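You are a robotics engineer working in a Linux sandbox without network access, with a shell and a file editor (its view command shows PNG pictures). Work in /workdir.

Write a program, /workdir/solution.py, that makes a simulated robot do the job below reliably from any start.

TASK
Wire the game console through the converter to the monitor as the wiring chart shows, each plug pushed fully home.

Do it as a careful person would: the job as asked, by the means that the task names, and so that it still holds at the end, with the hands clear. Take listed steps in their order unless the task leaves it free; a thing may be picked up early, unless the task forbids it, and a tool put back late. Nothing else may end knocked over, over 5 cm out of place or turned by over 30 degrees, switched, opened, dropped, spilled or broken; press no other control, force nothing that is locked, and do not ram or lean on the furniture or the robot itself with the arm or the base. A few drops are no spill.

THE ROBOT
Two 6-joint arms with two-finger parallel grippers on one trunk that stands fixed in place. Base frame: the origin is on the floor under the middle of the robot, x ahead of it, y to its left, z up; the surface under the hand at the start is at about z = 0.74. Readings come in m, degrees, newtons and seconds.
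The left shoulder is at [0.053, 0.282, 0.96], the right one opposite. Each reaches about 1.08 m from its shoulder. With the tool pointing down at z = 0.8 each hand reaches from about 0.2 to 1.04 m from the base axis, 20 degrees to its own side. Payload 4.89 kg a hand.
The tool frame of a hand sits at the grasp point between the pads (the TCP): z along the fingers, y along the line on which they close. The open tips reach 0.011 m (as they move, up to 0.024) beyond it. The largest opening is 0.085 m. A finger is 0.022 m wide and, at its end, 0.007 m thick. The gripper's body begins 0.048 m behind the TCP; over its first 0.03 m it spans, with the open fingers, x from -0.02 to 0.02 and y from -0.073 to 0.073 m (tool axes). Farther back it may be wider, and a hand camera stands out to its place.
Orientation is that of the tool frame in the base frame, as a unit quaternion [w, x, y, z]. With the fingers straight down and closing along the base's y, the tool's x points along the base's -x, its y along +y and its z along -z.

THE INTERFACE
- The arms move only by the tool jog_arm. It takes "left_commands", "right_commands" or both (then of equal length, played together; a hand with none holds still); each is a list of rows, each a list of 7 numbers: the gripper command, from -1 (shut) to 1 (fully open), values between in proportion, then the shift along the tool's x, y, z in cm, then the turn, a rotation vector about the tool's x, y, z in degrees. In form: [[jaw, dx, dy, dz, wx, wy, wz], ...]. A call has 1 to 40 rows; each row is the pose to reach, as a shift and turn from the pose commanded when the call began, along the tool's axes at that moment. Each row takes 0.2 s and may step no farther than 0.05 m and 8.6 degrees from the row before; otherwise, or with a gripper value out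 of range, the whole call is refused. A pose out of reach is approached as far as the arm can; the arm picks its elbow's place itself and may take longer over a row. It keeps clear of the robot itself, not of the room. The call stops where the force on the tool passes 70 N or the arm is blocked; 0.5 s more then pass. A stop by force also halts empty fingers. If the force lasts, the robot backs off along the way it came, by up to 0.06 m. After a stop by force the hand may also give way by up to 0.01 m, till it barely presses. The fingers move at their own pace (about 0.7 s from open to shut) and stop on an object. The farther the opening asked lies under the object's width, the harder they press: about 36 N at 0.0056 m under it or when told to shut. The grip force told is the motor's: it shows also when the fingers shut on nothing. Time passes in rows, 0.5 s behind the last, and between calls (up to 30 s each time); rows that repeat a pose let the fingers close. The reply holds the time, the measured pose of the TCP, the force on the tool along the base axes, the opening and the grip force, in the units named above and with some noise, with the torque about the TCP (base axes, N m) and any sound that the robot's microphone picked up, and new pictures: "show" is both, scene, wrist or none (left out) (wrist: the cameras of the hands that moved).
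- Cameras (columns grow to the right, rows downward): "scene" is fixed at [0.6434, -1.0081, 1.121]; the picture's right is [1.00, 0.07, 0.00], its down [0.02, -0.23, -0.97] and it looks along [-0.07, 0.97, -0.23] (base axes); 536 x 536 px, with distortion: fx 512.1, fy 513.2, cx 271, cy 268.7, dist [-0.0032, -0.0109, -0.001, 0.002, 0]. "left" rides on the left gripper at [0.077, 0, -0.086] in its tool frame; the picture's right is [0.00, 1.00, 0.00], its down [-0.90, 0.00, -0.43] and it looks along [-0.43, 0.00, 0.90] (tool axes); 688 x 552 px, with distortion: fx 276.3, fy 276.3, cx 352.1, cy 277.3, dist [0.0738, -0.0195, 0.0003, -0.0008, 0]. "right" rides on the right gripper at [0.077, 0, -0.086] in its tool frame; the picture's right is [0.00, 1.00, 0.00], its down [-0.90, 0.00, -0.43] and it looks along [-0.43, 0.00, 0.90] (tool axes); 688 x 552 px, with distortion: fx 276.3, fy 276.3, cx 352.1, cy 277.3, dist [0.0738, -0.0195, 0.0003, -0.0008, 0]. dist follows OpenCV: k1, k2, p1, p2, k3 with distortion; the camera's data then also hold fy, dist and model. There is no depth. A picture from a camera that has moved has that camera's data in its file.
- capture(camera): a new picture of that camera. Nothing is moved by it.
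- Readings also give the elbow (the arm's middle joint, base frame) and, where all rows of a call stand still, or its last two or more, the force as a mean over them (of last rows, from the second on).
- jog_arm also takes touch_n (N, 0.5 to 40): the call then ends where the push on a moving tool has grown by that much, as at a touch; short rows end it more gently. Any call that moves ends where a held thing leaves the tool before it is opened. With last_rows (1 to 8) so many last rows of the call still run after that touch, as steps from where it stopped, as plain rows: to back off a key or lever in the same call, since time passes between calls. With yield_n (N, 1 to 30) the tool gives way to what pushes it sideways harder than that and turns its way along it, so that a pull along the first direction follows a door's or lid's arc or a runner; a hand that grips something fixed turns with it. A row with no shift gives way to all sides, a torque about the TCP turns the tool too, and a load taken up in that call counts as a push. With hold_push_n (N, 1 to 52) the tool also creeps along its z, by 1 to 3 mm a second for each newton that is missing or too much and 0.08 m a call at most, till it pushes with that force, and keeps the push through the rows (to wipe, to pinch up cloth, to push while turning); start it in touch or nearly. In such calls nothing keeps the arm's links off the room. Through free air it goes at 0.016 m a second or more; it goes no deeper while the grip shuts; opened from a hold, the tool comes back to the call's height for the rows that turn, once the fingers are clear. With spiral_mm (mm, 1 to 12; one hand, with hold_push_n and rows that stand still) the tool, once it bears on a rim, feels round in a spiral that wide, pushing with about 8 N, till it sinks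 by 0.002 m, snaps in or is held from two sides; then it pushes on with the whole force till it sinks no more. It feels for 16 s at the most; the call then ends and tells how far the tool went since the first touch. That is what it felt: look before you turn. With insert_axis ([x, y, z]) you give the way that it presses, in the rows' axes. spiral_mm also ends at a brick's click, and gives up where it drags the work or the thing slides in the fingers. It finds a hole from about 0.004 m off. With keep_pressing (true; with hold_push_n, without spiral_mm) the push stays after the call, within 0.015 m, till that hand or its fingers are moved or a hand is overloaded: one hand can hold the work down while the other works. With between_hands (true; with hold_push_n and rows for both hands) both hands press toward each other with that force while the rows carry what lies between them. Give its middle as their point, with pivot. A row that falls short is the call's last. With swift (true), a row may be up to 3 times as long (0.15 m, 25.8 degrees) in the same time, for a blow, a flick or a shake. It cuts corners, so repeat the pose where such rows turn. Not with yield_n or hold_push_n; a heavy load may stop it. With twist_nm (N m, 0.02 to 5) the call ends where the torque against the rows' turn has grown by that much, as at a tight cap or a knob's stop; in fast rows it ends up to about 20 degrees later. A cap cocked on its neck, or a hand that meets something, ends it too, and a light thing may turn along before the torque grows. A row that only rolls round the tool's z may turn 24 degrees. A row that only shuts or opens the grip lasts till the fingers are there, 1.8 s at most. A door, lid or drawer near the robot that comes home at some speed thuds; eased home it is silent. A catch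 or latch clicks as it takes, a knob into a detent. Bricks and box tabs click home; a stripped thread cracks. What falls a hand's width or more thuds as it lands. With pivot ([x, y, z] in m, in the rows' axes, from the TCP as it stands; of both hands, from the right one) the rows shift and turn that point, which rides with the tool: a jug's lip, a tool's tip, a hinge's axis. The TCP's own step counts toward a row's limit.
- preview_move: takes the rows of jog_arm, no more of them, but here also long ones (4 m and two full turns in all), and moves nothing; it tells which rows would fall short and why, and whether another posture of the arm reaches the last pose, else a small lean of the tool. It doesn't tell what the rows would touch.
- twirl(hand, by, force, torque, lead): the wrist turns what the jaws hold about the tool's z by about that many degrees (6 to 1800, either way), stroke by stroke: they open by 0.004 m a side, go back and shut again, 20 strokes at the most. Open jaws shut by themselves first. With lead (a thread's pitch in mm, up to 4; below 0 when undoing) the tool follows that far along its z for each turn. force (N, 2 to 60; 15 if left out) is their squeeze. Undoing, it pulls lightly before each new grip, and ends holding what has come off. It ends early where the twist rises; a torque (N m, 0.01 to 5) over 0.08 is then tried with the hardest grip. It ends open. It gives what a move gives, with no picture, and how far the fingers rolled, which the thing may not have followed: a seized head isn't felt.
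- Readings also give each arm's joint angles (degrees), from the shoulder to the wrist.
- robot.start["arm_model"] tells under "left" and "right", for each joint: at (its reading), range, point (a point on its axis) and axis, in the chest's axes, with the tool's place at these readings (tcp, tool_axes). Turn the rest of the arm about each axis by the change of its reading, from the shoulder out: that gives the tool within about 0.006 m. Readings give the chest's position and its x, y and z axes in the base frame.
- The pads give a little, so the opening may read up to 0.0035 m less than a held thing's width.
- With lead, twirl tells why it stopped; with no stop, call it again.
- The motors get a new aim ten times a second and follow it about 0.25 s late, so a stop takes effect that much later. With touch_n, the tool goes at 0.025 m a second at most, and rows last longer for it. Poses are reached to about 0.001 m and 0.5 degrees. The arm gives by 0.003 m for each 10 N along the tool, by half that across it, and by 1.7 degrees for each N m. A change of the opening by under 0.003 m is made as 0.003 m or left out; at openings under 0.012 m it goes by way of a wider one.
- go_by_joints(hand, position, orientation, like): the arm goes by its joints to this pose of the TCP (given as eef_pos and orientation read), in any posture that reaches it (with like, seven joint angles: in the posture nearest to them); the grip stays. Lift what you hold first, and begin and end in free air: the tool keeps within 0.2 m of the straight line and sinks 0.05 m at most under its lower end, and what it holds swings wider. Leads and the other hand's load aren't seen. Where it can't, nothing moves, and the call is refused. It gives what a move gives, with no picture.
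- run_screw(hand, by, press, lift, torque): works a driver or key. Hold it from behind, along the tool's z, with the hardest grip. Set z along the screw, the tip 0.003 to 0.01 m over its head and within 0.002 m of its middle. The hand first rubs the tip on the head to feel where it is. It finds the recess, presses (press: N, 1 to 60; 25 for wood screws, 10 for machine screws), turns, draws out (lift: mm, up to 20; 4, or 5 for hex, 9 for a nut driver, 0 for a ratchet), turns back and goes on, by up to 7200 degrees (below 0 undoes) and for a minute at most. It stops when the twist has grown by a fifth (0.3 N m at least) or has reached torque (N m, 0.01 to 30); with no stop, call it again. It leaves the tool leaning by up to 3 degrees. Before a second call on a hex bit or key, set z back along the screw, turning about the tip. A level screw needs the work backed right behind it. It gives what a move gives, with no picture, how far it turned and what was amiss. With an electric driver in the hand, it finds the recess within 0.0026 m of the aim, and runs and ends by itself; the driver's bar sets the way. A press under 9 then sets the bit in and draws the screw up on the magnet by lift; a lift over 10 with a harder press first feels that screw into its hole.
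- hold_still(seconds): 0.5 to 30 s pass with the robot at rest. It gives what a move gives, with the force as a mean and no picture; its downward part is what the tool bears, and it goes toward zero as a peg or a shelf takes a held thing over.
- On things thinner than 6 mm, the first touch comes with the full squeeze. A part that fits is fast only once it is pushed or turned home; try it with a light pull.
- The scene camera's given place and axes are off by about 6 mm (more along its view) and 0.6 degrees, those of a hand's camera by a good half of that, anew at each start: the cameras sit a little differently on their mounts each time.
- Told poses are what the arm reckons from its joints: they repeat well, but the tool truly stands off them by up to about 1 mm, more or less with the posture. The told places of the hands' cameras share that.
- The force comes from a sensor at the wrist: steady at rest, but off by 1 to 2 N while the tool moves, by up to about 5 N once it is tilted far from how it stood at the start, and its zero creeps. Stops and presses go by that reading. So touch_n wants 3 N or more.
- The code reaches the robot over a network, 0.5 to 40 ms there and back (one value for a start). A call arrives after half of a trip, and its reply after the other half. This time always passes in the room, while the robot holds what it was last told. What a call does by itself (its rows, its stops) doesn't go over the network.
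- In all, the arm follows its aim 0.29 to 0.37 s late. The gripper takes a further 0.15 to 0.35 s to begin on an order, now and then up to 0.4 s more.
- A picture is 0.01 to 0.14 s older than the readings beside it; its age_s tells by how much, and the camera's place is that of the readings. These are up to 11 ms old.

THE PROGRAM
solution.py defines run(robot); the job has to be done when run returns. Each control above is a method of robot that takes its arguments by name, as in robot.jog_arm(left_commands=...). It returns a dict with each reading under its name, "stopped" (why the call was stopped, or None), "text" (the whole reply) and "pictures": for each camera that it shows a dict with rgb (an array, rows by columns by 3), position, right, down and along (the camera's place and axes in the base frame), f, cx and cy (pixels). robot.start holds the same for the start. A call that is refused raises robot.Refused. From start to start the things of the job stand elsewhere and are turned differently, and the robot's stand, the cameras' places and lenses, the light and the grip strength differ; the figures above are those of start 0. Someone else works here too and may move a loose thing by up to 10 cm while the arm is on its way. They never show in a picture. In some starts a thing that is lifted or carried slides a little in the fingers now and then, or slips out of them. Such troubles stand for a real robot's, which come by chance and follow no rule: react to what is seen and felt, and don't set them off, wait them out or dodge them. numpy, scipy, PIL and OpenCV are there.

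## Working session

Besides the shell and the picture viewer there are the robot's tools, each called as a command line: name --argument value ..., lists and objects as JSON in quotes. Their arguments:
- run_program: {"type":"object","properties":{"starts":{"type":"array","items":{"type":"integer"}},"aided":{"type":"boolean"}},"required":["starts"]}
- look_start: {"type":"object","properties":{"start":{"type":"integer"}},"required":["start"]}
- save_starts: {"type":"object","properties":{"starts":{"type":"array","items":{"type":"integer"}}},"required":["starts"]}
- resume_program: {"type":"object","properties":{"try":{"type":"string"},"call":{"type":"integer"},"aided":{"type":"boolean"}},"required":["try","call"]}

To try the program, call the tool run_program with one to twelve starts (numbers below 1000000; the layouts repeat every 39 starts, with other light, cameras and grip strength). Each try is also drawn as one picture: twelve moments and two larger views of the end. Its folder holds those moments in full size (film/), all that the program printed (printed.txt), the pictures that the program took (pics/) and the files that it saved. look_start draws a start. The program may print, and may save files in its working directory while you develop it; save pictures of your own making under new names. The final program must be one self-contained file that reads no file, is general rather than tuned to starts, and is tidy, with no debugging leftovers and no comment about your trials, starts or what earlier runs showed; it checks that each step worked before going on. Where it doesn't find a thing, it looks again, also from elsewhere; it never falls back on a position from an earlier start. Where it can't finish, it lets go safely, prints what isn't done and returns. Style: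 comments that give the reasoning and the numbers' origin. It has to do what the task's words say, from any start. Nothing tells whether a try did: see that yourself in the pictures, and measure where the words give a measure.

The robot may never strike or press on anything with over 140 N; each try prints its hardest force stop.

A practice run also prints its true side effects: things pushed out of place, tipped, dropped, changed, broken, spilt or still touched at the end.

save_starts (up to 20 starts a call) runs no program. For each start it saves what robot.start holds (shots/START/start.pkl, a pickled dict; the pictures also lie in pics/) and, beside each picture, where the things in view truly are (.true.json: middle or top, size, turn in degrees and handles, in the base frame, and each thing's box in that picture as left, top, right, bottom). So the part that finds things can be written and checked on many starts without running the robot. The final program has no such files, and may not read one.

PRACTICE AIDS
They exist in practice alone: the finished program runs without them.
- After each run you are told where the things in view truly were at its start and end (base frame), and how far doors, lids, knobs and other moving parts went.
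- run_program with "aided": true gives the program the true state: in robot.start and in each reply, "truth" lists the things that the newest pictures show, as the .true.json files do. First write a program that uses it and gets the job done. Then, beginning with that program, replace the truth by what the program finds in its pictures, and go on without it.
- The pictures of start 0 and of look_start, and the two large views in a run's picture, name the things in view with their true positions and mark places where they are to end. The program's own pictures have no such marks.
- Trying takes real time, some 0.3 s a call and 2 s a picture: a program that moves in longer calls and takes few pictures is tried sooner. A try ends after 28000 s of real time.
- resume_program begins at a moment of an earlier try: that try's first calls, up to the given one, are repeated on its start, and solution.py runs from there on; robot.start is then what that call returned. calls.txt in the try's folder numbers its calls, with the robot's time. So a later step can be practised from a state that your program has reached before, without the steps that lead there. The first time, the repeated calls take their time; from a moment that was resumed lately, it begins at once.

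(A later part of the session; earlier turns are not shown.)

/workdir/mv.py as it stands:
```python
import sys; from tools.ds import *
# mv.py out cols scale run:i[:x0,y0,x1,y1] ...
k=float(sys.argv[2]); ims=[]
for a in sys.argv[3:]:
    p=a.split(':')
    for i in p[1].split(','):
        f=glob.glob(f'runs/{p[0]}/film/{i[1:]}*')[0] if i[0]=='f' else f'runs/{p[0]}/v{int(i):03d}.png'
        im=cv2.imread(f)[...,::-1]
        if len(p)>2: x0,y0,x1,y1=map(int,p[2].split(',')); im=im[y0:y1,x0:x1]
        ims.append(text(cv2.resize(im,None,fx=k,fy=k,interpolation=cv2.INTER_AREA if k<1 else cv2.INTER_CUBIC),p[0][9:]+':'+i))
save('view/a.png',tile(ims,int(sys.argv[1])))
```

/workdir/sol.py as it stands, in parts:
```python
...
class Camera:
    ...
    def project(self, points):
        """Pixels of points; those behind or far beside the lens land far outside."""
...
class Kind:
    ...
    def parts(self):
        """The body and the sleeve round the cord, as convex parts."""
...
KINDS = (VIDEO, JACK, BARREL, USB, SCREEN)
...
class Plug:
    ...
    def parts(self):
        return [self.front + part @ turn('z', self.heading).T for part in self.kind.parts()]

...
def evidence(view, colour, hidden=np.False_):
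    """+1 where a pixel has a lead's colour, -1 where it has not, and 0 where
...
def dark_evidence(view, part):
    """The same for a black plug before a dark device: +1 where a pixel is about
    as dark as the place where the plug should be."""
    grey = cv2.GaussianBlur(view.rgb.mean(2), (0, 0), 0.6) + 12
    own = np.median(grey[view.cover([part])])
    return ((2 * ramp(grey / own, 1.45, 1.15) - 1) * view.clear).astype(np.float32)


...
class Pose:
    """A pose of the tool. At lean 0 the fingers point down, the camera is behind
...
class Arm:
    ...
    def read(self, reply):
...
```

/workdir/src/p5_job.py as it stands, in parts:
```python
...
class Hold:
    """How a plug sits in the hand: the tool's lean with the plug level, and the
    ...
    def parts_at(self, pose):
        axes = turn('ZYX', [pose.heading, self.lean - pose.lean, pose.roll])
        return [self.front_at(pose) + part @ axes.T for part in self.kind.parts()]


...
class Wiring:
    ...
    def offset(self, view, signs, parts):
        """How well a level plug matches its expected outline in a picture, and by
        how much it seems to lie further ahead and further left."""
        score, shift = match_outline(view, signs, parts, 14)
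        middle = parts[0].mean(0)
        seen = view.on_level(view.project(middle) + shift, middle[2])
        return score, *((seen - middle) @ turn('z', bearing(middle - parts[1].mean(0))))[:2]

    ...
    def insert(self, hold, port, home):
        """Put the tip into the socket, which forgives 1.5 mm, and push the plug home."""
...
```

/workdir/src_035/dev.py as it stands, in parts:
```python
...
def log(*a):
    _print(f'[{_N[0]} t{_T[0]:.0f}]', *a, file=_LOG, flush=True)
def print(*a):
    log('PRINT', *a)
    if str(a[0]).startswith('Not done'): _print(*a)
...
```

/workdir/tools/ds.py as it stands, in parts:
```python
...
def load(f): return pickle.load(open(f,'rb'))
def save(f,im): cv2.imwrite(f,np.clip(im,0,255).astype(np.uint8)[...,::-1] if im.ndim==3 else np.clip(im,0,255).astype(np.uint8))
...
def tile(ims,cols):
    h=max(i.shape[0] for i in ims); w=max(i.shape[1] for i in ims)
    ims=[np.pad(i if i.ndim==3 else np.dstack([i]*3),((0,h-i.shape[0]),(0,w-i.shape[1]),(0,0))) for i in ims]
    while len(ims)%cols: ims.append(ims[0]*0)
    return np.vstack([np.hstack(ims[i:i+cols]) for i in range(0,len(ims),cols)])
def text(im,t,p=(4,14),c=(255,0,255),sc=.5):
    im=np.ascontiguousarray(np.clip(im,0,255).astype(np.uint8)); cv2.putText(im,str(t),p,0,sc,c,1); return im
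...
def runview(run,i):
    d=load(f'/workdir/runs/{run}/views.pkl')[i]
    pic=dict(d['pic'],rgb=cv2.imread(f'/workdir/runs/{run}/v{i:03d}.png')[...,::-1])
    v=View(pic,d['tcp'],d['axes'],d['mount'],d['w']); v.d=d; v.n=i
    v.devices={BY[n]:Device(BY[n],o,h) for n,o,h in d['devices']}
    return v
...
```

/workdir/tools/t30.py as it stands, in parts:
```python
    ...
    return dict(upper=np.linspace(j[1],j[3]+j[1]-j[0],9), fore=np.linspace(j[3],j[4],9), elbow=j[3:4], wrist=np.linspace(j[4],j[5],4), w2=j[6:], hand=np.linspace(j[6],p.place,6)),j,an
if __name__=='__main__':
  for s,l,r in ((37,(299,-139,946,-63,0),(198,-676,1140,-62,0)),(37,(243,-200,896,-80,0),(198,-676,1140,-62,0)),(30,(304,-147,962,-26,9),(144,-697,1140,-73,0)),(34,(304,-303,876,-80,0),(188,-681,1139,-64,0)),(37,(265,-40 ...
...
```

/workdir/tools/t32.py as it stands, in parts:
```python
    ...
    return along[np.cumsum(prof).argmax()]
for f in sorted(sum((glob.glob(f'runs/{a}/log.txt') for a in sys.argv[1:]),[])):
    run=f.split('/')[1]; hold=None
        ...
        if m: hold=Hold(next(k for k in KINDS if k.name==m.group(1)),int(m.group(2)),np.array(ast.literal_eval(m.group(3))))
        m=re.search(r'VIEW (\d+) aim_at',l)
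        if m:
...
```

View /workdir/view/a.png

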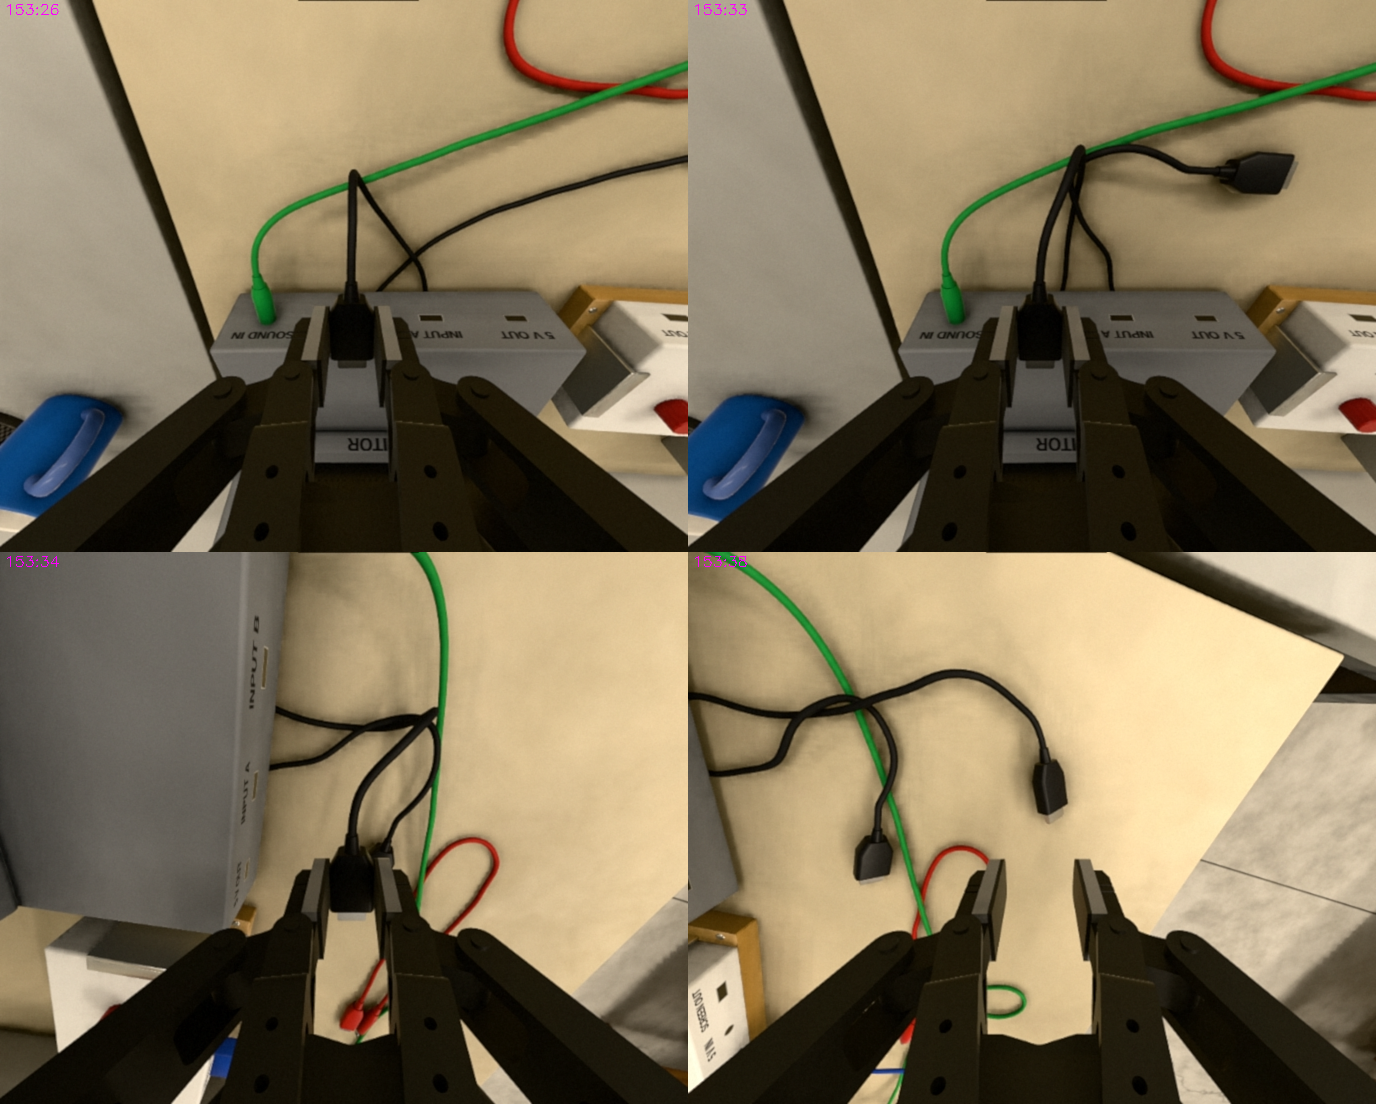

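```bash
cd /workdir; cat src/p3_see.py; cat tools/ds.py
```

```text
# ------------------------------------------------------------ finding devices

FACE_GRAIN = 0.25                      # a drawn front has pixels of this size
FACE_TOP, FACE_BOTTOM = 55.0, 26.0     # and spans these heights


def face_reach(model):
    return max(abs(s.offset) + s.label_width / 2 for s in model.sockets) + 4


@functools.lru_cache
def drawn_face(model):
    """The front as it should look, 1 for ink: each socket with its label above."""
    reach = face_reach(model)
    face = Image.new('L', (round(2 * reach / FACE_GRAIN), round((FACE_TOP - FACE_BOTTOM) / FACE_GRAIN)))
    font = ImageFont.load_default(60)

    def box(offset, height, size):
        return [round(v / FACE_GRAIN) for v in (reach + offset - size[0] / 2, FACE_TOP - height - size[1] / 2, *size)]

    for socket in model.sockets:
        words = Image.new('L', (600, 100))
        ImageDraw.Draw(words).text((10, 10), socket.label, 255, font, stroke_width=1.5)
        x, y, w, h = box(socket.offset, LABEL_HEIGHT, (socket.label_width, LETTER_SIZE))
        face.paste(words.crop(words.getbbox()).resize((w, h)), (x, y))
        x, y, w, h = box(socket.offset, SOCKET_HEIGHT, socket.kind.mouth)
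        draw = ImageDraw.Draw(face)
        (draw.ellipse if socket.kind.round else draw.rectangle)((x, y, x + w - 1, y + h - 1), 200)
    return np.asarray(face, np.float32) / 255


def face_samples(model, step, blur, taken):
    """Offsets and heights of a grid on the front, the blurred ink there, and
    which of the samples are not hidden by the plugs in the taken sockets."""
    reach = face_reach(model)
    right, height = np.meshgrid(np.arange(-reach + 1, reach - 1, step[0]),
                                np.arange(FACE_TOP - 1, FACE_BOTTOM + 1, -step[1]))
    soft = ndimage.gaussian_filter(drawn_face(model), np.array(blur)[::-1] / FACE_GRAIN)
    free = np.ones(right.shape, bool)
    for socket in taken:
        free &= (abs(right - socket.offset) > socket.kind.width / 2 + 10) | (height > LABEL_HEIGHT - 4)
    return right, height, sample(soft, np.stack([reach + right, FACE_TOP - height], -1) / FACE_GRAIN - 0.5), free


def ink(view, hidden, size):
    """How much darker than its surroundings each pixel is, for marks up to size
    pixels thick, and where that can be told: not on the hand, a lead or what is hidden."""
    grey = view.rgb.mean(2)
    paper = cv2.morphologyEx(cv2.GaussianBlur(grey, (0, 0), 1), cv2.MORPH_CLOSE, disc(size / 2))
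    tinted = sum(view.colours[c] for c in COLOURS if c != 'black') > 0.5
    known = (view.clear & ~hidden & ~grown(tinted, 1)).astype(np.float32)
    return np.clip(1 - grey / (paper + 1), 0, 0.7) * known, known


def fit_device(view, hidden, device, taken):
    """Shift and turn a device until its drawn front matches the picture best.
    The score is their correlation; taken are the sockets that plugs hide."""
    offset = device.point(0, LABEL_HEIGHT) - view.place
    pixel = np.linalg.norm(offset) / view.matrix[0, 0]
    facing = offset @ ahead(device.heading) / np.linalg.norm(offset)
    if facing < 0.2:
        return replace(device, score=0.0)
    marks, known = ink(view, hidden, 11 / pixel + 2)

    def moved(change):
        return replace(device, origin=device.point(change[0], 0, change[1]), heading=device.heading + change[2])

    change = np.zeros(3)
    for blur, stride in ((1.6, 1.5), (0.5, 0.4)):
        across = np.hypot(blur, 0.7 * pixel)
        right, height, wanted, free = face_samples(device.model, (across, 1.0), (across, across / facing), taken)
        soft = cv2.GaussianBlur(marks, (0, 0), blur / pixel)
        weight = free * sample(known, view.project(moved(change).point(right, height)))
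        shown = (weight * wanted).sum() / (free * wanted).sum()
        if shown < 0.15:
            return replace(device, score=0.0)
        weight /= weight.sum()
        wanted = wanted - (weight * wanted).sum()

        def mismatch(trial):
            seen = sample(soft, view.project(moved(trial).point(right, height)))
            seen -= (weight * seen).sum()
            return -(weight * seen * wanted).sum() / np.sqrt(
                ((weight * seen ** 2).sum() + 0.01 ** 2) * (weight * wanted ** 2).sum())

        best = optimize.minimize(mismatch, change, method='Nelder-Mead', options={
            'initial_simplex': change + stride * np.vstack([np.zeros(3), np.eye(3)]), 'xatol': 0.03, 'fatol': 1e-3})
        change = best.x
    return replace(moved(change), score=-best.fun, shown=shown)


def search_devices(view, hidden, models, centre, radius, headings, taken):
    """The best match of each model's front within a radius of a place and at
    the given headings. For each height on a front, the picture's ink is laid
    on the level plane of that height; a front is then a row in all these maps."""
    grain, rise = 2.0, 3.0
    pixel = np.linalg.norm(at_height(centre, TABLE) - view.place) / view.matrix[0, 0]
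    marks = cv2.GaussianBlur(ink(view, hidden, 12 / pixel + 2)[0], (0, 0), 1.2 / pixel)
    half = int((radius + 120) / grain)
    steps = np.arange(-half, half + 1) * grain
    level = at_height(centre, TABLE) + np.dstack([*np.meshgrid(steps, steps), np.zeros((len(steps),) * 2)])
    faces = {model: face_samples(model, (grain, rise), (1.8, 2.2), taken[model]) for model in models}
    maps = [view.resample(marks, level + height * UP) for height in faces[models[0]][1][:, 0]]
    size = cv2.getOptimalDFTSize(len(steps))
    within = np.hypot(*np.meshgrid(steps, steps)) <= radius
    found = {model: [] for model in models}

    def slide(spectrum, pattern):
        """The sums of a pattern times the maps, for each place of its middle."""
        sums = fft.irfft(np.einsum('hyk,hk->yk', spectrum, fft.rfft(pattern.astype(np.float32), size).conj()), size)
        return np.roll(sums, pattern.shape[1] // 2, 1)[:, :len(steps)]

    for heading in headings:
        axes = np.array([ahead(heading - 90), ahead(heading)])[:, :2].T
        warp = np.c_[axes, half - axes @ [half, half]]
        rows = np.array([cv2.warpAffine(m, warp, m.shape, flags=cv2.INTER_LINEAR | cv2.WARP_INVERSE_MAP) for m in maps])
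        plain, squared = fft.rfft([rows, rows ** 2], size)
        for model, (right, _, wanted, free) in faces.items():
            weight, count = free / free.sum(), free.shape[1]
            spread = slide(squared, weight) - slide(plain, weight) ** 2
            match = slide(plain, weight * (wanted - wanted[free].mean()) / wanted[free].std())
            match = within * match / np.sqrt(np.maximum(spread, 0) + 0.012 ** 2)
            row, column = np.unravel_index(match.argmax(), match.shape)
            origin = (at_height(centre, TABLE) + steps[row] * ahead(heading)
                      + (steps[column] - right[0, count // 2]) * ahead(heading - 90))
            found[model].append(Device(model, origin, heading, match[row, column]))
    best = {}
    for model, guesses in found.items():
        rivals = []
        for guess in sorted(guesses, key=lambda d: -d.score):
            if len(rivals) < 3 and all(np.linalg.norm(guess.origin - d.origin) > 15 for d in rivals):
                rivals.append(guess)
        best[model] = max((fit_device(view, hidden, d, taken[model]) for d in rivals),
                          key=lambda d: d.score * min(1.0, 0.4 + d.shown))
    return best


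# -------------------------------------------------------------- finding plugs

def ramp(values, low, high):
    return np.clip((values - low) / (high - low), 0, 1)


def lead_colours(rgb, clear):
    """How surely each pixel shows a lead of each colour, from 0 to 1.
    Tints are log ratios to the bench, the commonest thing in view, which
    takes out the camera's colour cast; each ramp lies midway between two classes."""
    smooth = cv2.GaussianBlur(rgb, (0, 0), 0.6) + 12   # keeps grain in the dark from reading as tint
    grey = smooth.mean(2)
    bench = np.median(smooth[clear & (grey > np.percentile(grey[clear], 40))], axis=0)
    red, green, blue = np.log(smooth / bench).transpose(2, 0, 1)
    cool, leafy = blue - red, green - (red + blue) / 2
    shares = {'blue': ramp(cool, 0.45, 0.75) * ramp(leafy, 0.35, 0.2),
              'green': ramp(leafy, 0.15, 0.4) * ramp(green - red, 0.1, 0.3),
              'red': ramp(red - green, 0.35, 0.7)}
    # Shadows on the bench get as dark as the sheen on a black plug, but are warmer.
    small = cv2.resize(grey, None, fx=0.25, fy=0.25, interpolation=cv2.INTER_AREA)
    around = cv2.resize(cv2.morphologyEx(small, cv2.MORPH_CLOSE, disc(10)), grey.shape[::-1])
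    limit = 0.36 + 0.24 * ramp(cool, -0.15, 0.12)
    tinted = cv2.dilate(np.minimum(2 * sum(shares.values()), 1), disc(1))
    shares['black'] = ramp(grey / around - limit, 0.06, -0.06) * (1 - tinted)
    return {colour: (share * clear).astype(np.float32) for colour, share in shares.items()}


def evidence(view, colour, hidden=np.False_):
    """+1 where a pixel has a lead's colour, -1 where it has not, and 0 where
    that cannot be told: behind the hand, a device or another lead."""
    others = sum(view.colours[c] for c in COLOURS if c != colour and c != 'black')
    others = cv2.dilate(np.minimum(others, 1), disc(1))
    own = view.colours[colour]
    return ((own - (1 - own) * (1 - others)) * (view.clear & ~hidden)).astype(np.float32)


def dark_evidence(view, part):
    """The same for a black plug before a dark device: +1 where a pixel is about
    as dark as the place where the plug should be."""
    grey = cv2.GaussianBlur(view.rgb.mean(2), (0, 0), 0.6) + 12
    own = np.median(grey[view.cover([part])])
    return ((2 * ramp(grey / own, 1.45, 1.15) - 1) * view.clear).astype(np.float32)


def match_outline(view, signs, parts, slack):
    """Slide the outline of a plug's parts over the evidence by up to slack mm.
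    Returns the best score (1 if the outline is filled and nothing of that
    colour lies round it) and the shift in pixels."""
    body = parts[0].mean(0)
    pixel = (body - view.place) @ view.axes[:, 2] / view.matrix[0, 0]
    if pixel < 0.1:
        return -1.0, np.zeros(2)
    rim, play = int(np.ceil(2.5 / pixel)), int(np.ceil(slack / pixel))
    hulls = [cv2.convexHull(view.project(part).astype(np.float32))[:, 0] for part in parts]
    low = np.floor(np.vstack(hulls).min(0)) - rim
    size = (np.ceil(np.vstack(hulls).max(0)) + rim + 1 - low).astype(int)
    if size.max() > 400:
        return -1.0, np.zeros(2)
    layers = []
    for hull in hulls:   # drawn four times too fine, for smooth edges
        fine = np.zeros(4 * size[::-1], np.uint8)
        cv2.fillConvexPoly(fine, np.round((hull - low) * 4 + 1.5).astype(np.int32), 255)
        layers.append(cv2.resize(fine, size, interpolation=cv2.INTER_AREA) / np.float32(255))
    inside = np.maximum(*layers)
    around = np.maximum(cv2.dilate(layers[0], disc(rim)) - inside, 0)
    pattern = (inside / inside.sum() - around / around.sum()) / 2
    patch = cv2.warpAffine(signs, np.c_[np.eye(2), play - low], size + 2 * play, flags=cv2.INTER_NEAREST)
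    scores = cv2.matchTemplate(patch, pattern, cv2.TM_CCORR)
    crest = np.maximum(scores - scores.max() + 0.04, 0)
    return scores.max(), np.array(ndimage.center_of_mass(crest))[::-1] - play


def fit_plug(view, signs, plug, turns, slack):
    """The best match of a plug among turns about its middle, within slack mm."""
    results = []
    for angle in turns:
        trial = replace(plug, heading=wrap(plug.heading + angle))
        trial.front = plug.middle + plug.kind.length / 2 * ahead(trial.heading)
        trial.score, shift = match_outline(view, signs, trial.parts(), slack)
        trial.front += view.on_level(view.project(plug.middle) + shift, plug.front[2]) - plug.middle
        results.append(trial)
    return max(results, key=lambda p: p.score)


def distinct(plugs):
    """The plugs, the clearest first, without those that are a clearer one over again."""
    kept = []
    for plug in sorted(plugs, key=lambda p: -p.score):
        if all(p.kind.colour != plug.kind.colour or np.linalg.norm(p.middle - plug.middle) > 0.9 * p.kind.width
               for p in kept):
            kept.append(plug)
    return kept


def find_plugs(view, hidden, bench):
    """The plugs that lie on the bench in a picture, the clearest first. A plug is
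    a stretch of a lead's colour that is much wider than the cord, yet no wide patch."""
    grain = 2.0
    left, right, front, back, _ = bench.model.boxes[0]
    across, depth = np.meshgrid(np.arange(left, right, grain), np.arange(front, back, grain))
    level = bench.point(across, 6, depth)
    plugs = []
    for colour in COLOURS:
        signs = evidence(view, colour, hidden)
        uncovered = abs(signs) + (hidden | ~view.clear)
        shares = view.resample(view.colours[colour] * ~hidden, level)
        dense = cv2.GaussianBlur(shares, (0, 0), 4 / grain)
        promise = (dense > 0.5) * (dense - 0.6 * cv2.GaussianBlur(shares, (0, 0), 14 / grain))
        for _ in range(9):
            spot = np.unravel_index(promise.argmax(), promise.shape)
            if promise[spot] < 0.3:
                break
            fits = []
            for kind in (k for k in KINDS if k.colour == colour):
                plug = Plug(kind, at_height(level[spot], TABLE + kind.height / 2) + [kind.length / 2, 0, 0], 0.0)
                plug = fit_plug(view, signs, plug, np.arange(0, 360, 15), 14)
                plug = fit_plug(view, signs, plug, (-8, -4, 0, 4, 8, 172, 176, 180, 184, 188), 5)
                fits.append(fit_plug(view, signs, plug, np.arange(-3, 3.1, 1), 2))
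            plug = max(fits, key=lambda p: p.score)
            promise[np.linalg.norm(level - level[spot], axis=-1) < 14] = 0
            if plug.score > 0.25:   # what other cords cover does not count against it, up to a half
                plug.score /= max(uncovered[grown(view.cover(plug.parts()), 2)].mean(), 0.5)
            if plug.score > 0.52:
                promise[np.linalg.norm(level - plug.middle, axis=-1) < max(plug.kind.width, 25) * 0.7] = 0
                plugs.append(plug)
    return distinct(plugs)
import sys,glob,pickle,os; sys.path.insert(0,'/workdir')
from sol import *
def load(f): return pickle.load(open(f,'rb'))
def save(f,im): cv2.imwrite(f,np.clip(im,0,255).astype(np.uint8)[...,::-1] if im.ndim==3 else np.clip(im,0,255).astype(np.uint8))
_m={}
def mount(s,n):
    f=f'/workdir/view/mount_{s}_{n}.pkl'
    if not os.path.exists(f):
        g=[load(f'/workdir/shots/{s}/start.pkl')['pictures'][n]]
        if 1<=s<=12: g+=[load(f)['pic'] for f in sorted(glob.glob(f'/workdir/runs/007_start{s}/{n[0].upper()}_*.pkl')) if 'shut' not in f][:2]
        pickle.dump(calibrate_mount(g),open(f,'wb'))
    return load(f)
def oldview(f,s,n):
    d=load(f); return View(d['pic'],d['p']*1000,d['R'],mount(s,n),d.get('w',.085)*1000)
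def tile(ims,cols):
    h=max(i.shape[0] for i in ims); w=max(i.shape[1] for i in ims)
    ims=[np.pad(i if i.ndim==3 else np.dstack([i]*3),((0,h-i.shape[0]),(0,w-i.shape[1]),(0,0))) for i in ims]
    while len(ims)%cols: ims.append(ims[0]*0)
    return np.vstack([np.hstack(ims[i:i+cols]) for i in range(0,len(ims),cols)])
def text(im,t,p=(4,14),c=(255,0,255),sc=.5):
    im=np.ascontiguousarray(np.clip(im,0,255).astype(np.uint8)); cv2.putText(im,str(t),p,0,sc,c,1); return im
BY={m.name:m for m in MODELS}
def runview(run,i):
    d=load(f'/workdir/runs/{run}/views.pkl')[i]
    pic=dict(d['pic'],rgb=cv2.imread(f'/workdir/runs/{run}/v{i:03d}.png')[...,::-1])
    v=View(pic,d['tcp'],d['axes'],d['mount'],d['w']); v.d=d; v.n=i
    v.devices={BY[n]:Device(BY[n],o,h) for n,o,h in d['devices']}
    return v
def wire(im,v,c,col=(255,0,255),k=1):
    for i in range(8):
        for b in (1,2,4):
            if not i&b:
                p=v.project(c[i]+np.linspace(0,1,12)[:,None]*(c[i|b]-c[i]))
                cv2.polylines(im,[np.round(((p+.5)*k-.5)*8).astype(np.int32)],False,col,1,cv2.LINE_AA,3)
def big(v,k): return np.ascontiguousarray(cv2.resize(v.rgb,None,fx=k,fy=k,interpolation=cv2.INTER_CUBIC).clip(0,255).astype(np.uint8))
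```

```bash
cd /workdir; python mv.py 3 2 038_start153:3,4,6,7,12,15:240,230,470,430; ./lg 038_start153 5 60; ls runs | sed 's/_.*//' | uniq -c | tail -25
```

```text
[5] VIEW 1 look_from
[5] note_plugs -> (<video [577,-83.4] h-15 s0.98> <round power [624,-159.6] h125 s0.95> <video [559,-145.0] h-15 s0.94> <flat power [661,-133.7] h123 
[5] next_port -> monitor SOUND IN
[6] r 16 P[575,-285,833.2] h-56.2 l0.1 F [-0,0,-0.1] w 21.7 
[7] VIEW 2 inspect
[7] note_plugs -> (<round power [624,-155.5] h125 s0.96> <flat power [660,-129.9] h125 s0.96> <sound [600,-240.9] h-56 s0.90> <sound [563,-266.0] h-56
[7] clutter <sound [563,-266.0] h-56 s0.87> 2
[7] approach -> (<sound [563,-266.0] h-56 s0.87> H(sound l10 [-14,0,25.7]))
[8] r 6 P[552,-249,784.4] h-56.2 l9.8 F [0,-0,-0.5] w 21.7 
[9] r 5 T7 P[553,-250,768.6] h-56.2 l9.8 F [0,-0,-0.7] w 21.7 
[10] r 1 P[553,-250,768.6] h-56.2 l9.8 F [0,-0,-0.4] w 11.5 
[11] r 10 T25 P[553,-249,766.6] h-56.1 l10.3 F [0,0,0.4] w 11.5 TOUCH
[11] pick -> H(sound l10 [-14,-0,24.0])
[12] r 3 T7 P[553,-250,824.6] h-56.1 l10.3 F [0,-0,-1.0] w 11.5 
[13] r 17 T7 P[938,-333,838.1] h49.3 l12.0 F [-0,-0,0.5] w 11.5 
[14] VIEW 3 aim_at
[14] offset -> (0.44 -8.31 -0.73)
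[15] r 17 T10 P[803,-304,835.8] h-55.8 l10.2 F [0,-0,-1.2] w 11.5 
[16] VIEW 4 lay_down
[16] clutter <sound [814,-319.8] h-56 s1.00> 7
[17] r 5 T10 P[822,-297,791.0] h-55.8 l10.2 F [-0,-0,-0.9] w 11.5 
[18] r 8 T6 P[822,-297,766.5] h-55.8 l10.2 F [0,-0,-0.2] w 11.5 
[19] r 1 P[823,-297,766.5] h-55.8 l9.7 F [0,-0,-0.5] w 21.1 
[20] r 4 P[821,-295,826.7] h-55.8 l9.7 F [0,0,-1.3] w 21.1 
[20] lay_down -> None
[20] PRINT monitor SOUND IN: the plug slipped in the fingers
[20] next_port -> monitor SOUND IN
[21] r 8 P[612,-258,833.0] h-56.2 l0.1 F [-0,0,0.2] w 21.1 
[22] VIEW 5 inspect
[22] note_plugs -> (<flat power [661,-130.5] h125 s0.97> <round power [624,-156.1] h125 s0.97> <sound [607,-243.4] h-79 s0.86> <screen [742,-191.8] h1
[22] clutter <sound [607,-243.4] h-79 s0.86> 0
[22] approach -> (<sound [607,-243.4] h-79 s0.86> H(sound l10 [-14,0,25.7]))
[23] r 8 P[603,-225,784.8] h-78.7 l9.9 F [0,0,-0.7] w 21.1 
[24] r 6 T7 P[603,-224,768.1] h-78.7 l9.9 F [0,0,-1.1] w 21.1 
[25] r 1 P[603,-224,768.0] h-78.8 l9.7 F [-0,0,-1.0] w 10.9 
[26] r 10 T25 P[603,-224,767.6] h-78.9 l10.1 F [0,0,0.7] w 11.2 TOUCH
[26] pick -> H(sound l10 [-15,0,25.0])
[27] r 3 T7 P[603,-225,824.4] h-78.9 l10.1 F [-0,0,-1.8] w 10.9 
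[28] r 20 T7 P[936,-335,842.3] h49.4 l12.5 F [-0,-0,0.9] w 10.9 
[29] VIEW 6 aim_at
[29] offset -> (0.43 -9.83 -0.18)
[30] r 20 T10 P[820,-296,838.1] h-78.7 l10.2 F [0,0,-0.7] w 10.9 
[31] VIEW 7 lay_down
[31] clutter <sound [824,-315.2] h-79 s1.00> 1229
[32] r 7 T10 P[767,-375,792.6] h-78.7 l10.2 F [0,-0,-0.7] w 10.9 
[33] r 8 T6 P[767,-374,767.8] h-78.7 l10.2 F [0,-0,-0.4] w 10.9 
[34] r 1 P[767,-375,767.8] h-78.7 l10.2 F [0,0,-1.0] w 22.0 
[35] r 4 P[766,-372,827.3] h-78.7 l10.2 F [0,-0,-1.6] w 22.0 
[35] lay_down -> None
[35] PRINT monitor SOUND IN: the plug slipped in the fingers
[36] r 19 P[521,8,871.0] h46.9 l10.2 F [0,-0,0.9] w 85.3 
[37] VIEW 8 look_from
[37] refit <console [559,48.5] h46.8 s0.98 v1.00> -> True <console [558,47.9] h46.8 s0.97 v1.00>
[37] offset -> (0.00 -1.12 1.00)
[37] offset -> (0.00 -0.00 0.00)
[38] r 6 P[693,-122,870.1] h45.3 l10.3 F [-0,-0,0.7] w 85.3 
[39] VIEW 9 look_from
[39] refit <converter [732,-83.0] h45.0 s0.96 v1.00> -> True <converter [731,-83.7] h45.2 s0.95 v1.00>
[39] offset -> (0.00 -0.68 -0.64)
[39] offset -> (0.00 -0.00 -0.00)
[39] offset -> (0.28 -12.88 2.58)
[40] r 7 P[873,-280,870.0] h49.4 l10.0 F [0,-0,1.3] w 85.3 
[41] VIEW 10 look_from
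[41] refit <monitor [909,-237.9] h49.4 s0.91 v0.90> -> True <monitor [908,-238.6] h49.4 s0.98 v0.92>
[41] offset -> (-0.00 -4.93 1.99)
[41] offset -> (0.12 17.84 -5.71)
[41] offset -> (-0.00 -5.99 -1.60)
[41] check -> True
[41] next_port -> monitor SOUND IN
[42] r 20 P[774,-413,832.7] h-79.0 l0.1 F [-0,0,0.8] w 21.7 
[43] VIEW 11 inspect
[43] note_plugs -> (<sound [771,-394.7] h-78 s0.86> <sound [849,-306.3] h-34 s0.83>)
[43] clutter <sound [771,-394.7] h-78 s0.86> 0
[43] approach -> (<sound [771,-394.7] h-78 s0.86> H(sound l10 [-14,0,25.7]))
[44] r 6 P[766,-376,784.5] h-78.0 l9.7 F [0,0,-0.7] w 21.7 
[45] r 6 T7 P[766,-376,768.3] h-78.0 l9.7 F [-0,-0,-0.8] w 21.7 
[46] r 1 P[766,-376,768.4] h-77.8 l9.8 F [0,0,-0.9] w 11.5 
[47] r 10 T25 P[767,-375,765.9] h-78.1 l10.5 F [-0,-0,0.1] w 11.5 TOUCH
[47] pick -> H(sound l10 [-15,0,23.4])
[48] r 3 T7 P[766,-376,824.7] h-78.1 l10.0 F [0,0,-1.5] w 11.5 
[49] r 19 T7 P[936,-334,840.1] h49.5 l12.2 F [-0,-0,0.9] w 11.5 
[50] VIEW 12 aim_at
[50] offset -> (0.44 -2.49 -0.35)
[50] refit <monitor [908,-238.6] h49.4 s0.98 v0.92> -> True <monitor [908,-238.5] h49.4 s0.99 v0.62>
[50] aim_at -> P[960,-307,794.7] h49.4 l10.0
[51] r 4 P[947,-322,795.1] h49.5 l10.3 F [0,-0,1.2] w 11.5 
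[52] r 9 P[953,-315,793.7] h49.5 l10.0 F [-2,-0,-0.6] w 11.5 
[53] r 13 T25 P[963,-306,793.7] h49.1 l10.2 F [-15,0,-0.8] w 11.5 {'heard': 'snap'} 
[53] push -> True
[54] r 2 P[962,-306,793.5] h49.0 l10.6 F [-4,-4,-3.0] w 11.5 
[55] r 1 P[962,-306,793.6] h49.0 l10.5 F [-0,-0,0.6] w 21.7 
[56] r 4 P[961,-306,855.4] h49.0 l11.2 F [-0,-0,0.8] w 21.7 
[56] next_port -> console SOUND OUT
[57] r 14 P[866,-317,833.0] h-34.1 l-0.1 F [0,0,0.4] w 21.7 
[58] VIEW 13 inspect
[58] note_plugs -> (<sound [848,-307.6] h-33 s0.83>)
[58] clutter <sound [848,-307.6] h-33 s0.83> 39
[58] plan_fetch -> (right P[811,-283,764.0] h-33.0 l0.0 6.50 [-9,17,0.0])
[59] r 6 P[811,-283,780.5] h-33.0 l0.1 F [0,0,0.6] w 16.4 
[60] r 6 T7 P[811,-283,764.4] h-33.1 l0.1 F [0,-0,0.7] w 16.4 
      8 014
      1 015
      1 016
      1 017
      1 018
      1 019
      1 020
     10 021
      1 022
      1 023
      6 024
      1 025
      1 026
      1 027
      8 028
      1 029
      1 030
      1 031
      1 032
      1 033
      1 034
     12 035
     12 036
     12 037
     12 038
```

View /workdir/view/a.png

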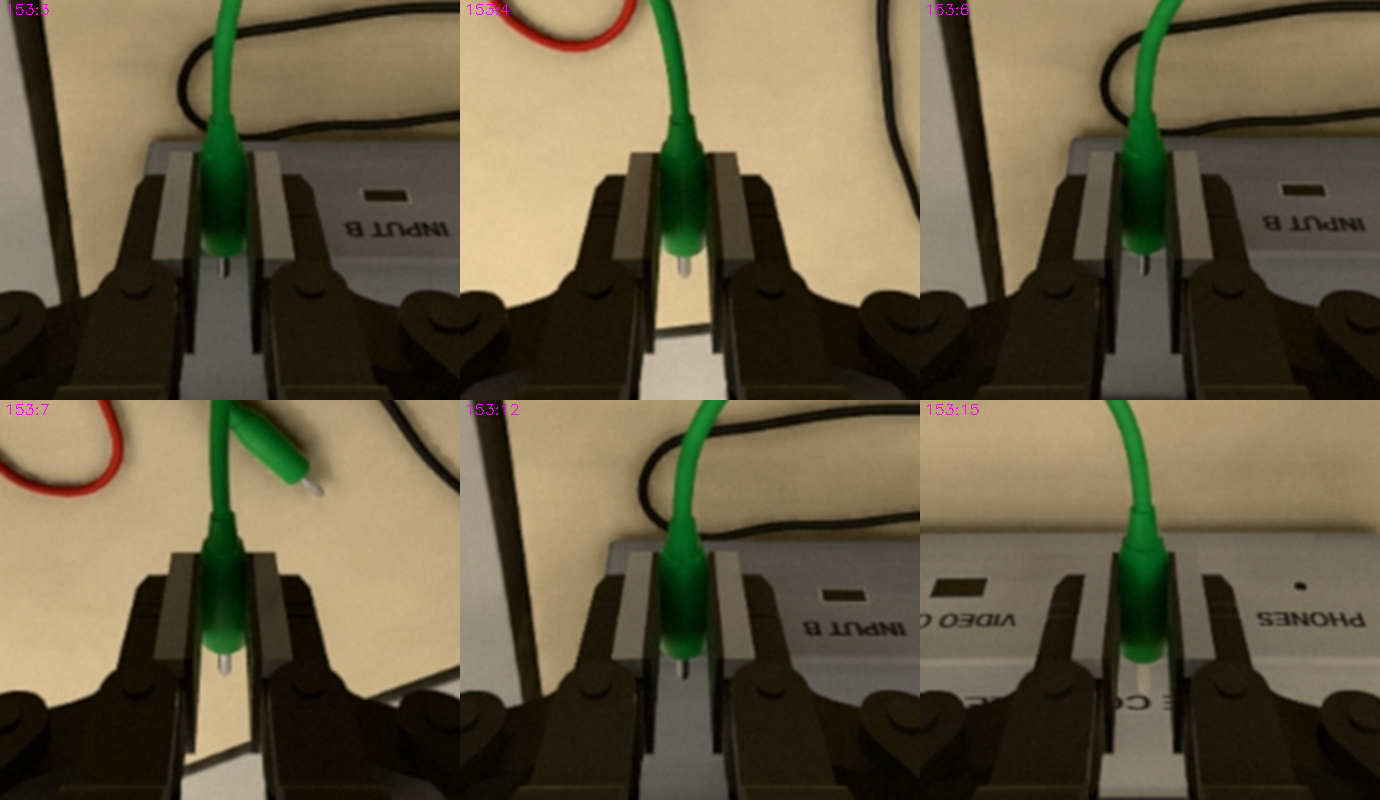

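```bash
cd /workdir; cat > tools/held.py <<'EOF'
import sys,re; sys.path.insert(0,'/workdir/tools')
from ds import *
K={k.name:k for k in KINDS}
def cases(pats):
    for pat in pats:
      for d in sorted(glob.glob(f'/workdir/runs/{pat}')):
        if not os.path.exists(d+'/log.txt') or not os.path.exists(d+'/views.pkl'): continue
        L=open(d+'/log.txt').read().splitlines(); hold=None
        for i,l in enumerate(L):
            m=re.search(r'pick .*H\(([a-z ]+) l(\d+) (\[.*\])\)',l)
            if m: hold=Hold(K[m[1]],int(m[2]),np.array(eval(m[3])))
            m=re.search(r'VIEW (\d+) aim_at',l)
            if m and hold: yield os.path.basename(d),int(m[1]),hold
def off(view,signs,parts): return Wiring.offset(None,view,signs,parts)
if __name__=='__main__':
    out=[]
    for run,i,hold in cases(sys.argv[1:]):
        v=runview(run,i); parts=hold.parts_at(Pose(*v.d['pose'])); c=hold.kind.colour
        a=off(v,evidence(v,c),parts)
        if c=='black': b=off(v,dark_evidence(v,parts[0]),parts)
        else:
            s=evidence(v,c); b=off(v,np.where(s<0,s*(1-v.colours['black']),s).astype(np.float32),parts)
        out.append((run,i,hold.kind.name,a,b))
    pickle.dump(out,open('/workdir/view/held_%s.pkl'%re.sub(r'\W','',sys.argv[1]),'wb'))
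EOF
grep -m2 "pick " runs/038_start153/log.txt; time (python tools/held.py '038*' '036*' & python tools/held.py '037*' '035*' '028*'; wait)
cat > tools/held2.py <<'EOF'
import pickle,glob,numpy as np
out=sum((pickle.load(open(f,'rb')) for f in glob.glob('/workdir/view/held_*.pkl')),[])
for k in sorted({o[2] for o in out}):
    r=[o for o in out if o[2]==k]
    for j in (3,4):
        a=np.array([o[j] for o in r]); print(k,len(r),j,'score',np.percentile(a[:,0],[0,5,50,95]).round(2),'slip',np.percentile(a[:,1],[5,25,50,75,95]).round(1))
    for o in r:
        if abs(o[3][1])>2.5 or abs(o[4][1])>2: print('   ',o[0],o[1],np.round(o[3],2),np.round(o[4],2))
EOF
python tools/held2.py
```

```text
[11 t30] pick  -> H(sound l10 [-14.7, -0.0, 24.0])
[26 t81] pick  -> H(sound l10 [-15.2, 0.0, 25.0])
flat power 54 3 score [0.52 0.54 0.55 0.57] slip [-0.6 -0.2  0.1  0.4  0.7]
flat power 54 4 score [0.51 0.51 0.54 0.56] slip [-0.6 -0.3  0.   0.3  0.7]
    028_start112 12 [ 0.56 -2.1  -0.04] [ 0.56 -2.11 -0.04]
round power 56 3 score [0.43 0.45 0.47 0.51] slip [-1.1 -0.6 -0.2  0.1  2.4]
round power 56 4 score [0.43 0.45 0.47 0.51] slip [-1.2 -0.7 -0.2  0.1  2.3]
    038_start155 63 [0.45 2.39 0.17] [0.45 2.23 0.18]
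    038_start219 100 [ 0.47  2.46 -0.44] [ 0.46  2.36 -0.44]
    035_start123 23 [ 0.44  3.93 -0.3 ] [ 0.44  3.8  -0.3 ]
    035_start125 19 [0.43 5.5  0.15] [0.43 5.34 0.16]
screen 111 3 score [0.48 0.49 0.57 0.59] slip [-1.  -0.3 -0.   1.1  3.8]
screen 111 4 score [0.29 0.38 0.42 0.48] slip [-1.2 -0.2  0.3  0.8  1.7]
    038_start131 16 [ 0.52  3.52 -0.24] [0.41 0.81 0.2 ]
    038_start153 26 [ 0.49  5.41 -0.51] [ 0.45  1.83 -0.27]
    038_start153 33 [ 0.49  4.88 -0.46] [ 0.45  1.94 -0.35]
    038_start154 17 [ 0.5   4.88 -0.27] [0.43 1.96 0.18]
    038_start155 9 [ 0.58  1.62 -0.97] [ 0.29  2.25 -0.15]
    038_start170 20 [ 0.51  3.34 -0.05] [0.42 0.05 0.14]
    038_start219 96 [ 0.55 -0.04 -0.23] [ 0.3  -3.66  0.11]
    036_start129 14 [ 0.5   3.67 -0.41] [0.43 0.42 0.19]
    036_start132 17 [ 0.5   3.86 -0.1 ] [0.43 0.77 0.12]
    036_start135 12 [ 0.49  4.67 -0.3 ] [0.43 1.67 0.12]
    037_start141 42 [ 0.54 -0.96 -0.24] [ 0.35 -2.91  0.54]
    037_start143 17 [ 0.49  3.84 -0.15] [0.42 0.88 0.17]
    037_start144 13 [ 0.54  2.99 -0.21] [0.45 1.81 0.02]
    037_start148 17 [ 0.57 -2.    0.08] [ 0.48 -3.69  0.38]
    035_start119 15 [ 0.51  3.49 -0.21] [0.36 0.84 0.34]
    035_start127 18 [ 0.49  2.72 -0.22] [0.42 0.62 0.34]
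    028_start115 13 [ 0.51  3.49 -0.05] [0.4  0.49 0.69]
sound 123 3 score [0.42 0.45 0.47 0.5 ] slip [-2.3 -0.6 -0.2  0.2  0.9]
sound 123 4 score [0.41 0.44 0.47 0.5 ] slip [-1.6 -0.6 -0.2  0.3  1. ]
    038_start153 3 [ 0.44 -8.21 -0.74] [ 0.43 -2.   -0.71]
    038_start153 6 [ 0.42 -9.93 -0.18] [ 0.41 -7.37 -0.23]
    038_start153 12 [ 0.44 -2.56 -0.35] [ 0.43  0.79 -0.55]
    038_start154 5 [ 0.46 -4.27 -0.34] [ 0.46 -4.13 -0.34]
    038_start176 4 [ 0.42 -3.28 -0.47] [ 0.42 -3.26 -0.47]
    038_start176 10 [ 0.42 -6.04 -0.41] [ 0.42 -5.96 -0.41]
    036_start136 3 [ 0.45  2.31 -0.26] [ 0.45  2.22 -0.27]
    035_start118 5 [ 0.45  2.22 -0.23] [ 0.45  2.22 -0.23]
    028_start112 4 [ 0.45  3.13 -0.58] [ 0.45  3.15 -0.58]
    028_start112 19 [ 0.46  3.81 -0.24] [ 0.46  3.81 -0.24]
video 112 3 score [0.64 0.66 0.67 0.68] slip [-0.9 -0.3 -0.1  0.1  0.5]
video 112 4 score [0.64 0.65 0.67 0.68] slip [-0.9 -0.3 -0.2  0.1  0.5]
    037_start140 18 [ 0.67 -2.39 -0.2 ] [ 0.67 -2.39 -0.2 ]
    035_start130 14 [ 0.7  -2.64  0.15] [ 0.7  -2.64  0.15]
real	0m12.747s
user	0m21.256s
sys	0m0.777s
```

```bash
cd /workdir; cat > tools/held3.py <<'EOF'
import sys; sys.path.insert(0,'/workdir/tools')
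from held import *
want=[a.split(':') for a in sys.argv[1:]]
ims=[]
for r,i in want:
    for run,j,hold in cases([r]):
        if j==int(i):
            v=runview(run,j); parts=hold.parts_at(Pose(*v.d['pose'])); c=hold.kind.colour
            im=big(v,2); e=np.dstack([(evidence(v,c)+1)*127]*3).astype(np.uint8); e=np.ascontiguousarray(cv2.resize(e,None,fx=2,fy=2))
            for p in parts:
                h=cv2.convexHull(((v.project(p)+.5)*2-.5).astype(np.float32)).round().astype(np.int32)
                cv2.polylines(e,[h],True,(255,0,255),1); cv2.polylines(im,[h],True,(255,0,255),1)
            ims.append(text(np.hstack([x[500:800,620:790] for x in (im,e)]),f'{run[9:]}:{j}'))
save('/workdir/view/a.png',tile(ims,4))
EOF
python tools/held3.py 038_start153:3 038_start153:6 038_start154:5 038_start176:4 038_start176:10 028_start112:4 028_start112:19 035_start123:23 035_start125:19 038_start153:26 038_start154:17 038_start219:96 037_start148:17 037_start141:42 038_start155:9 035_start130:14
```

```text
(no output)
```

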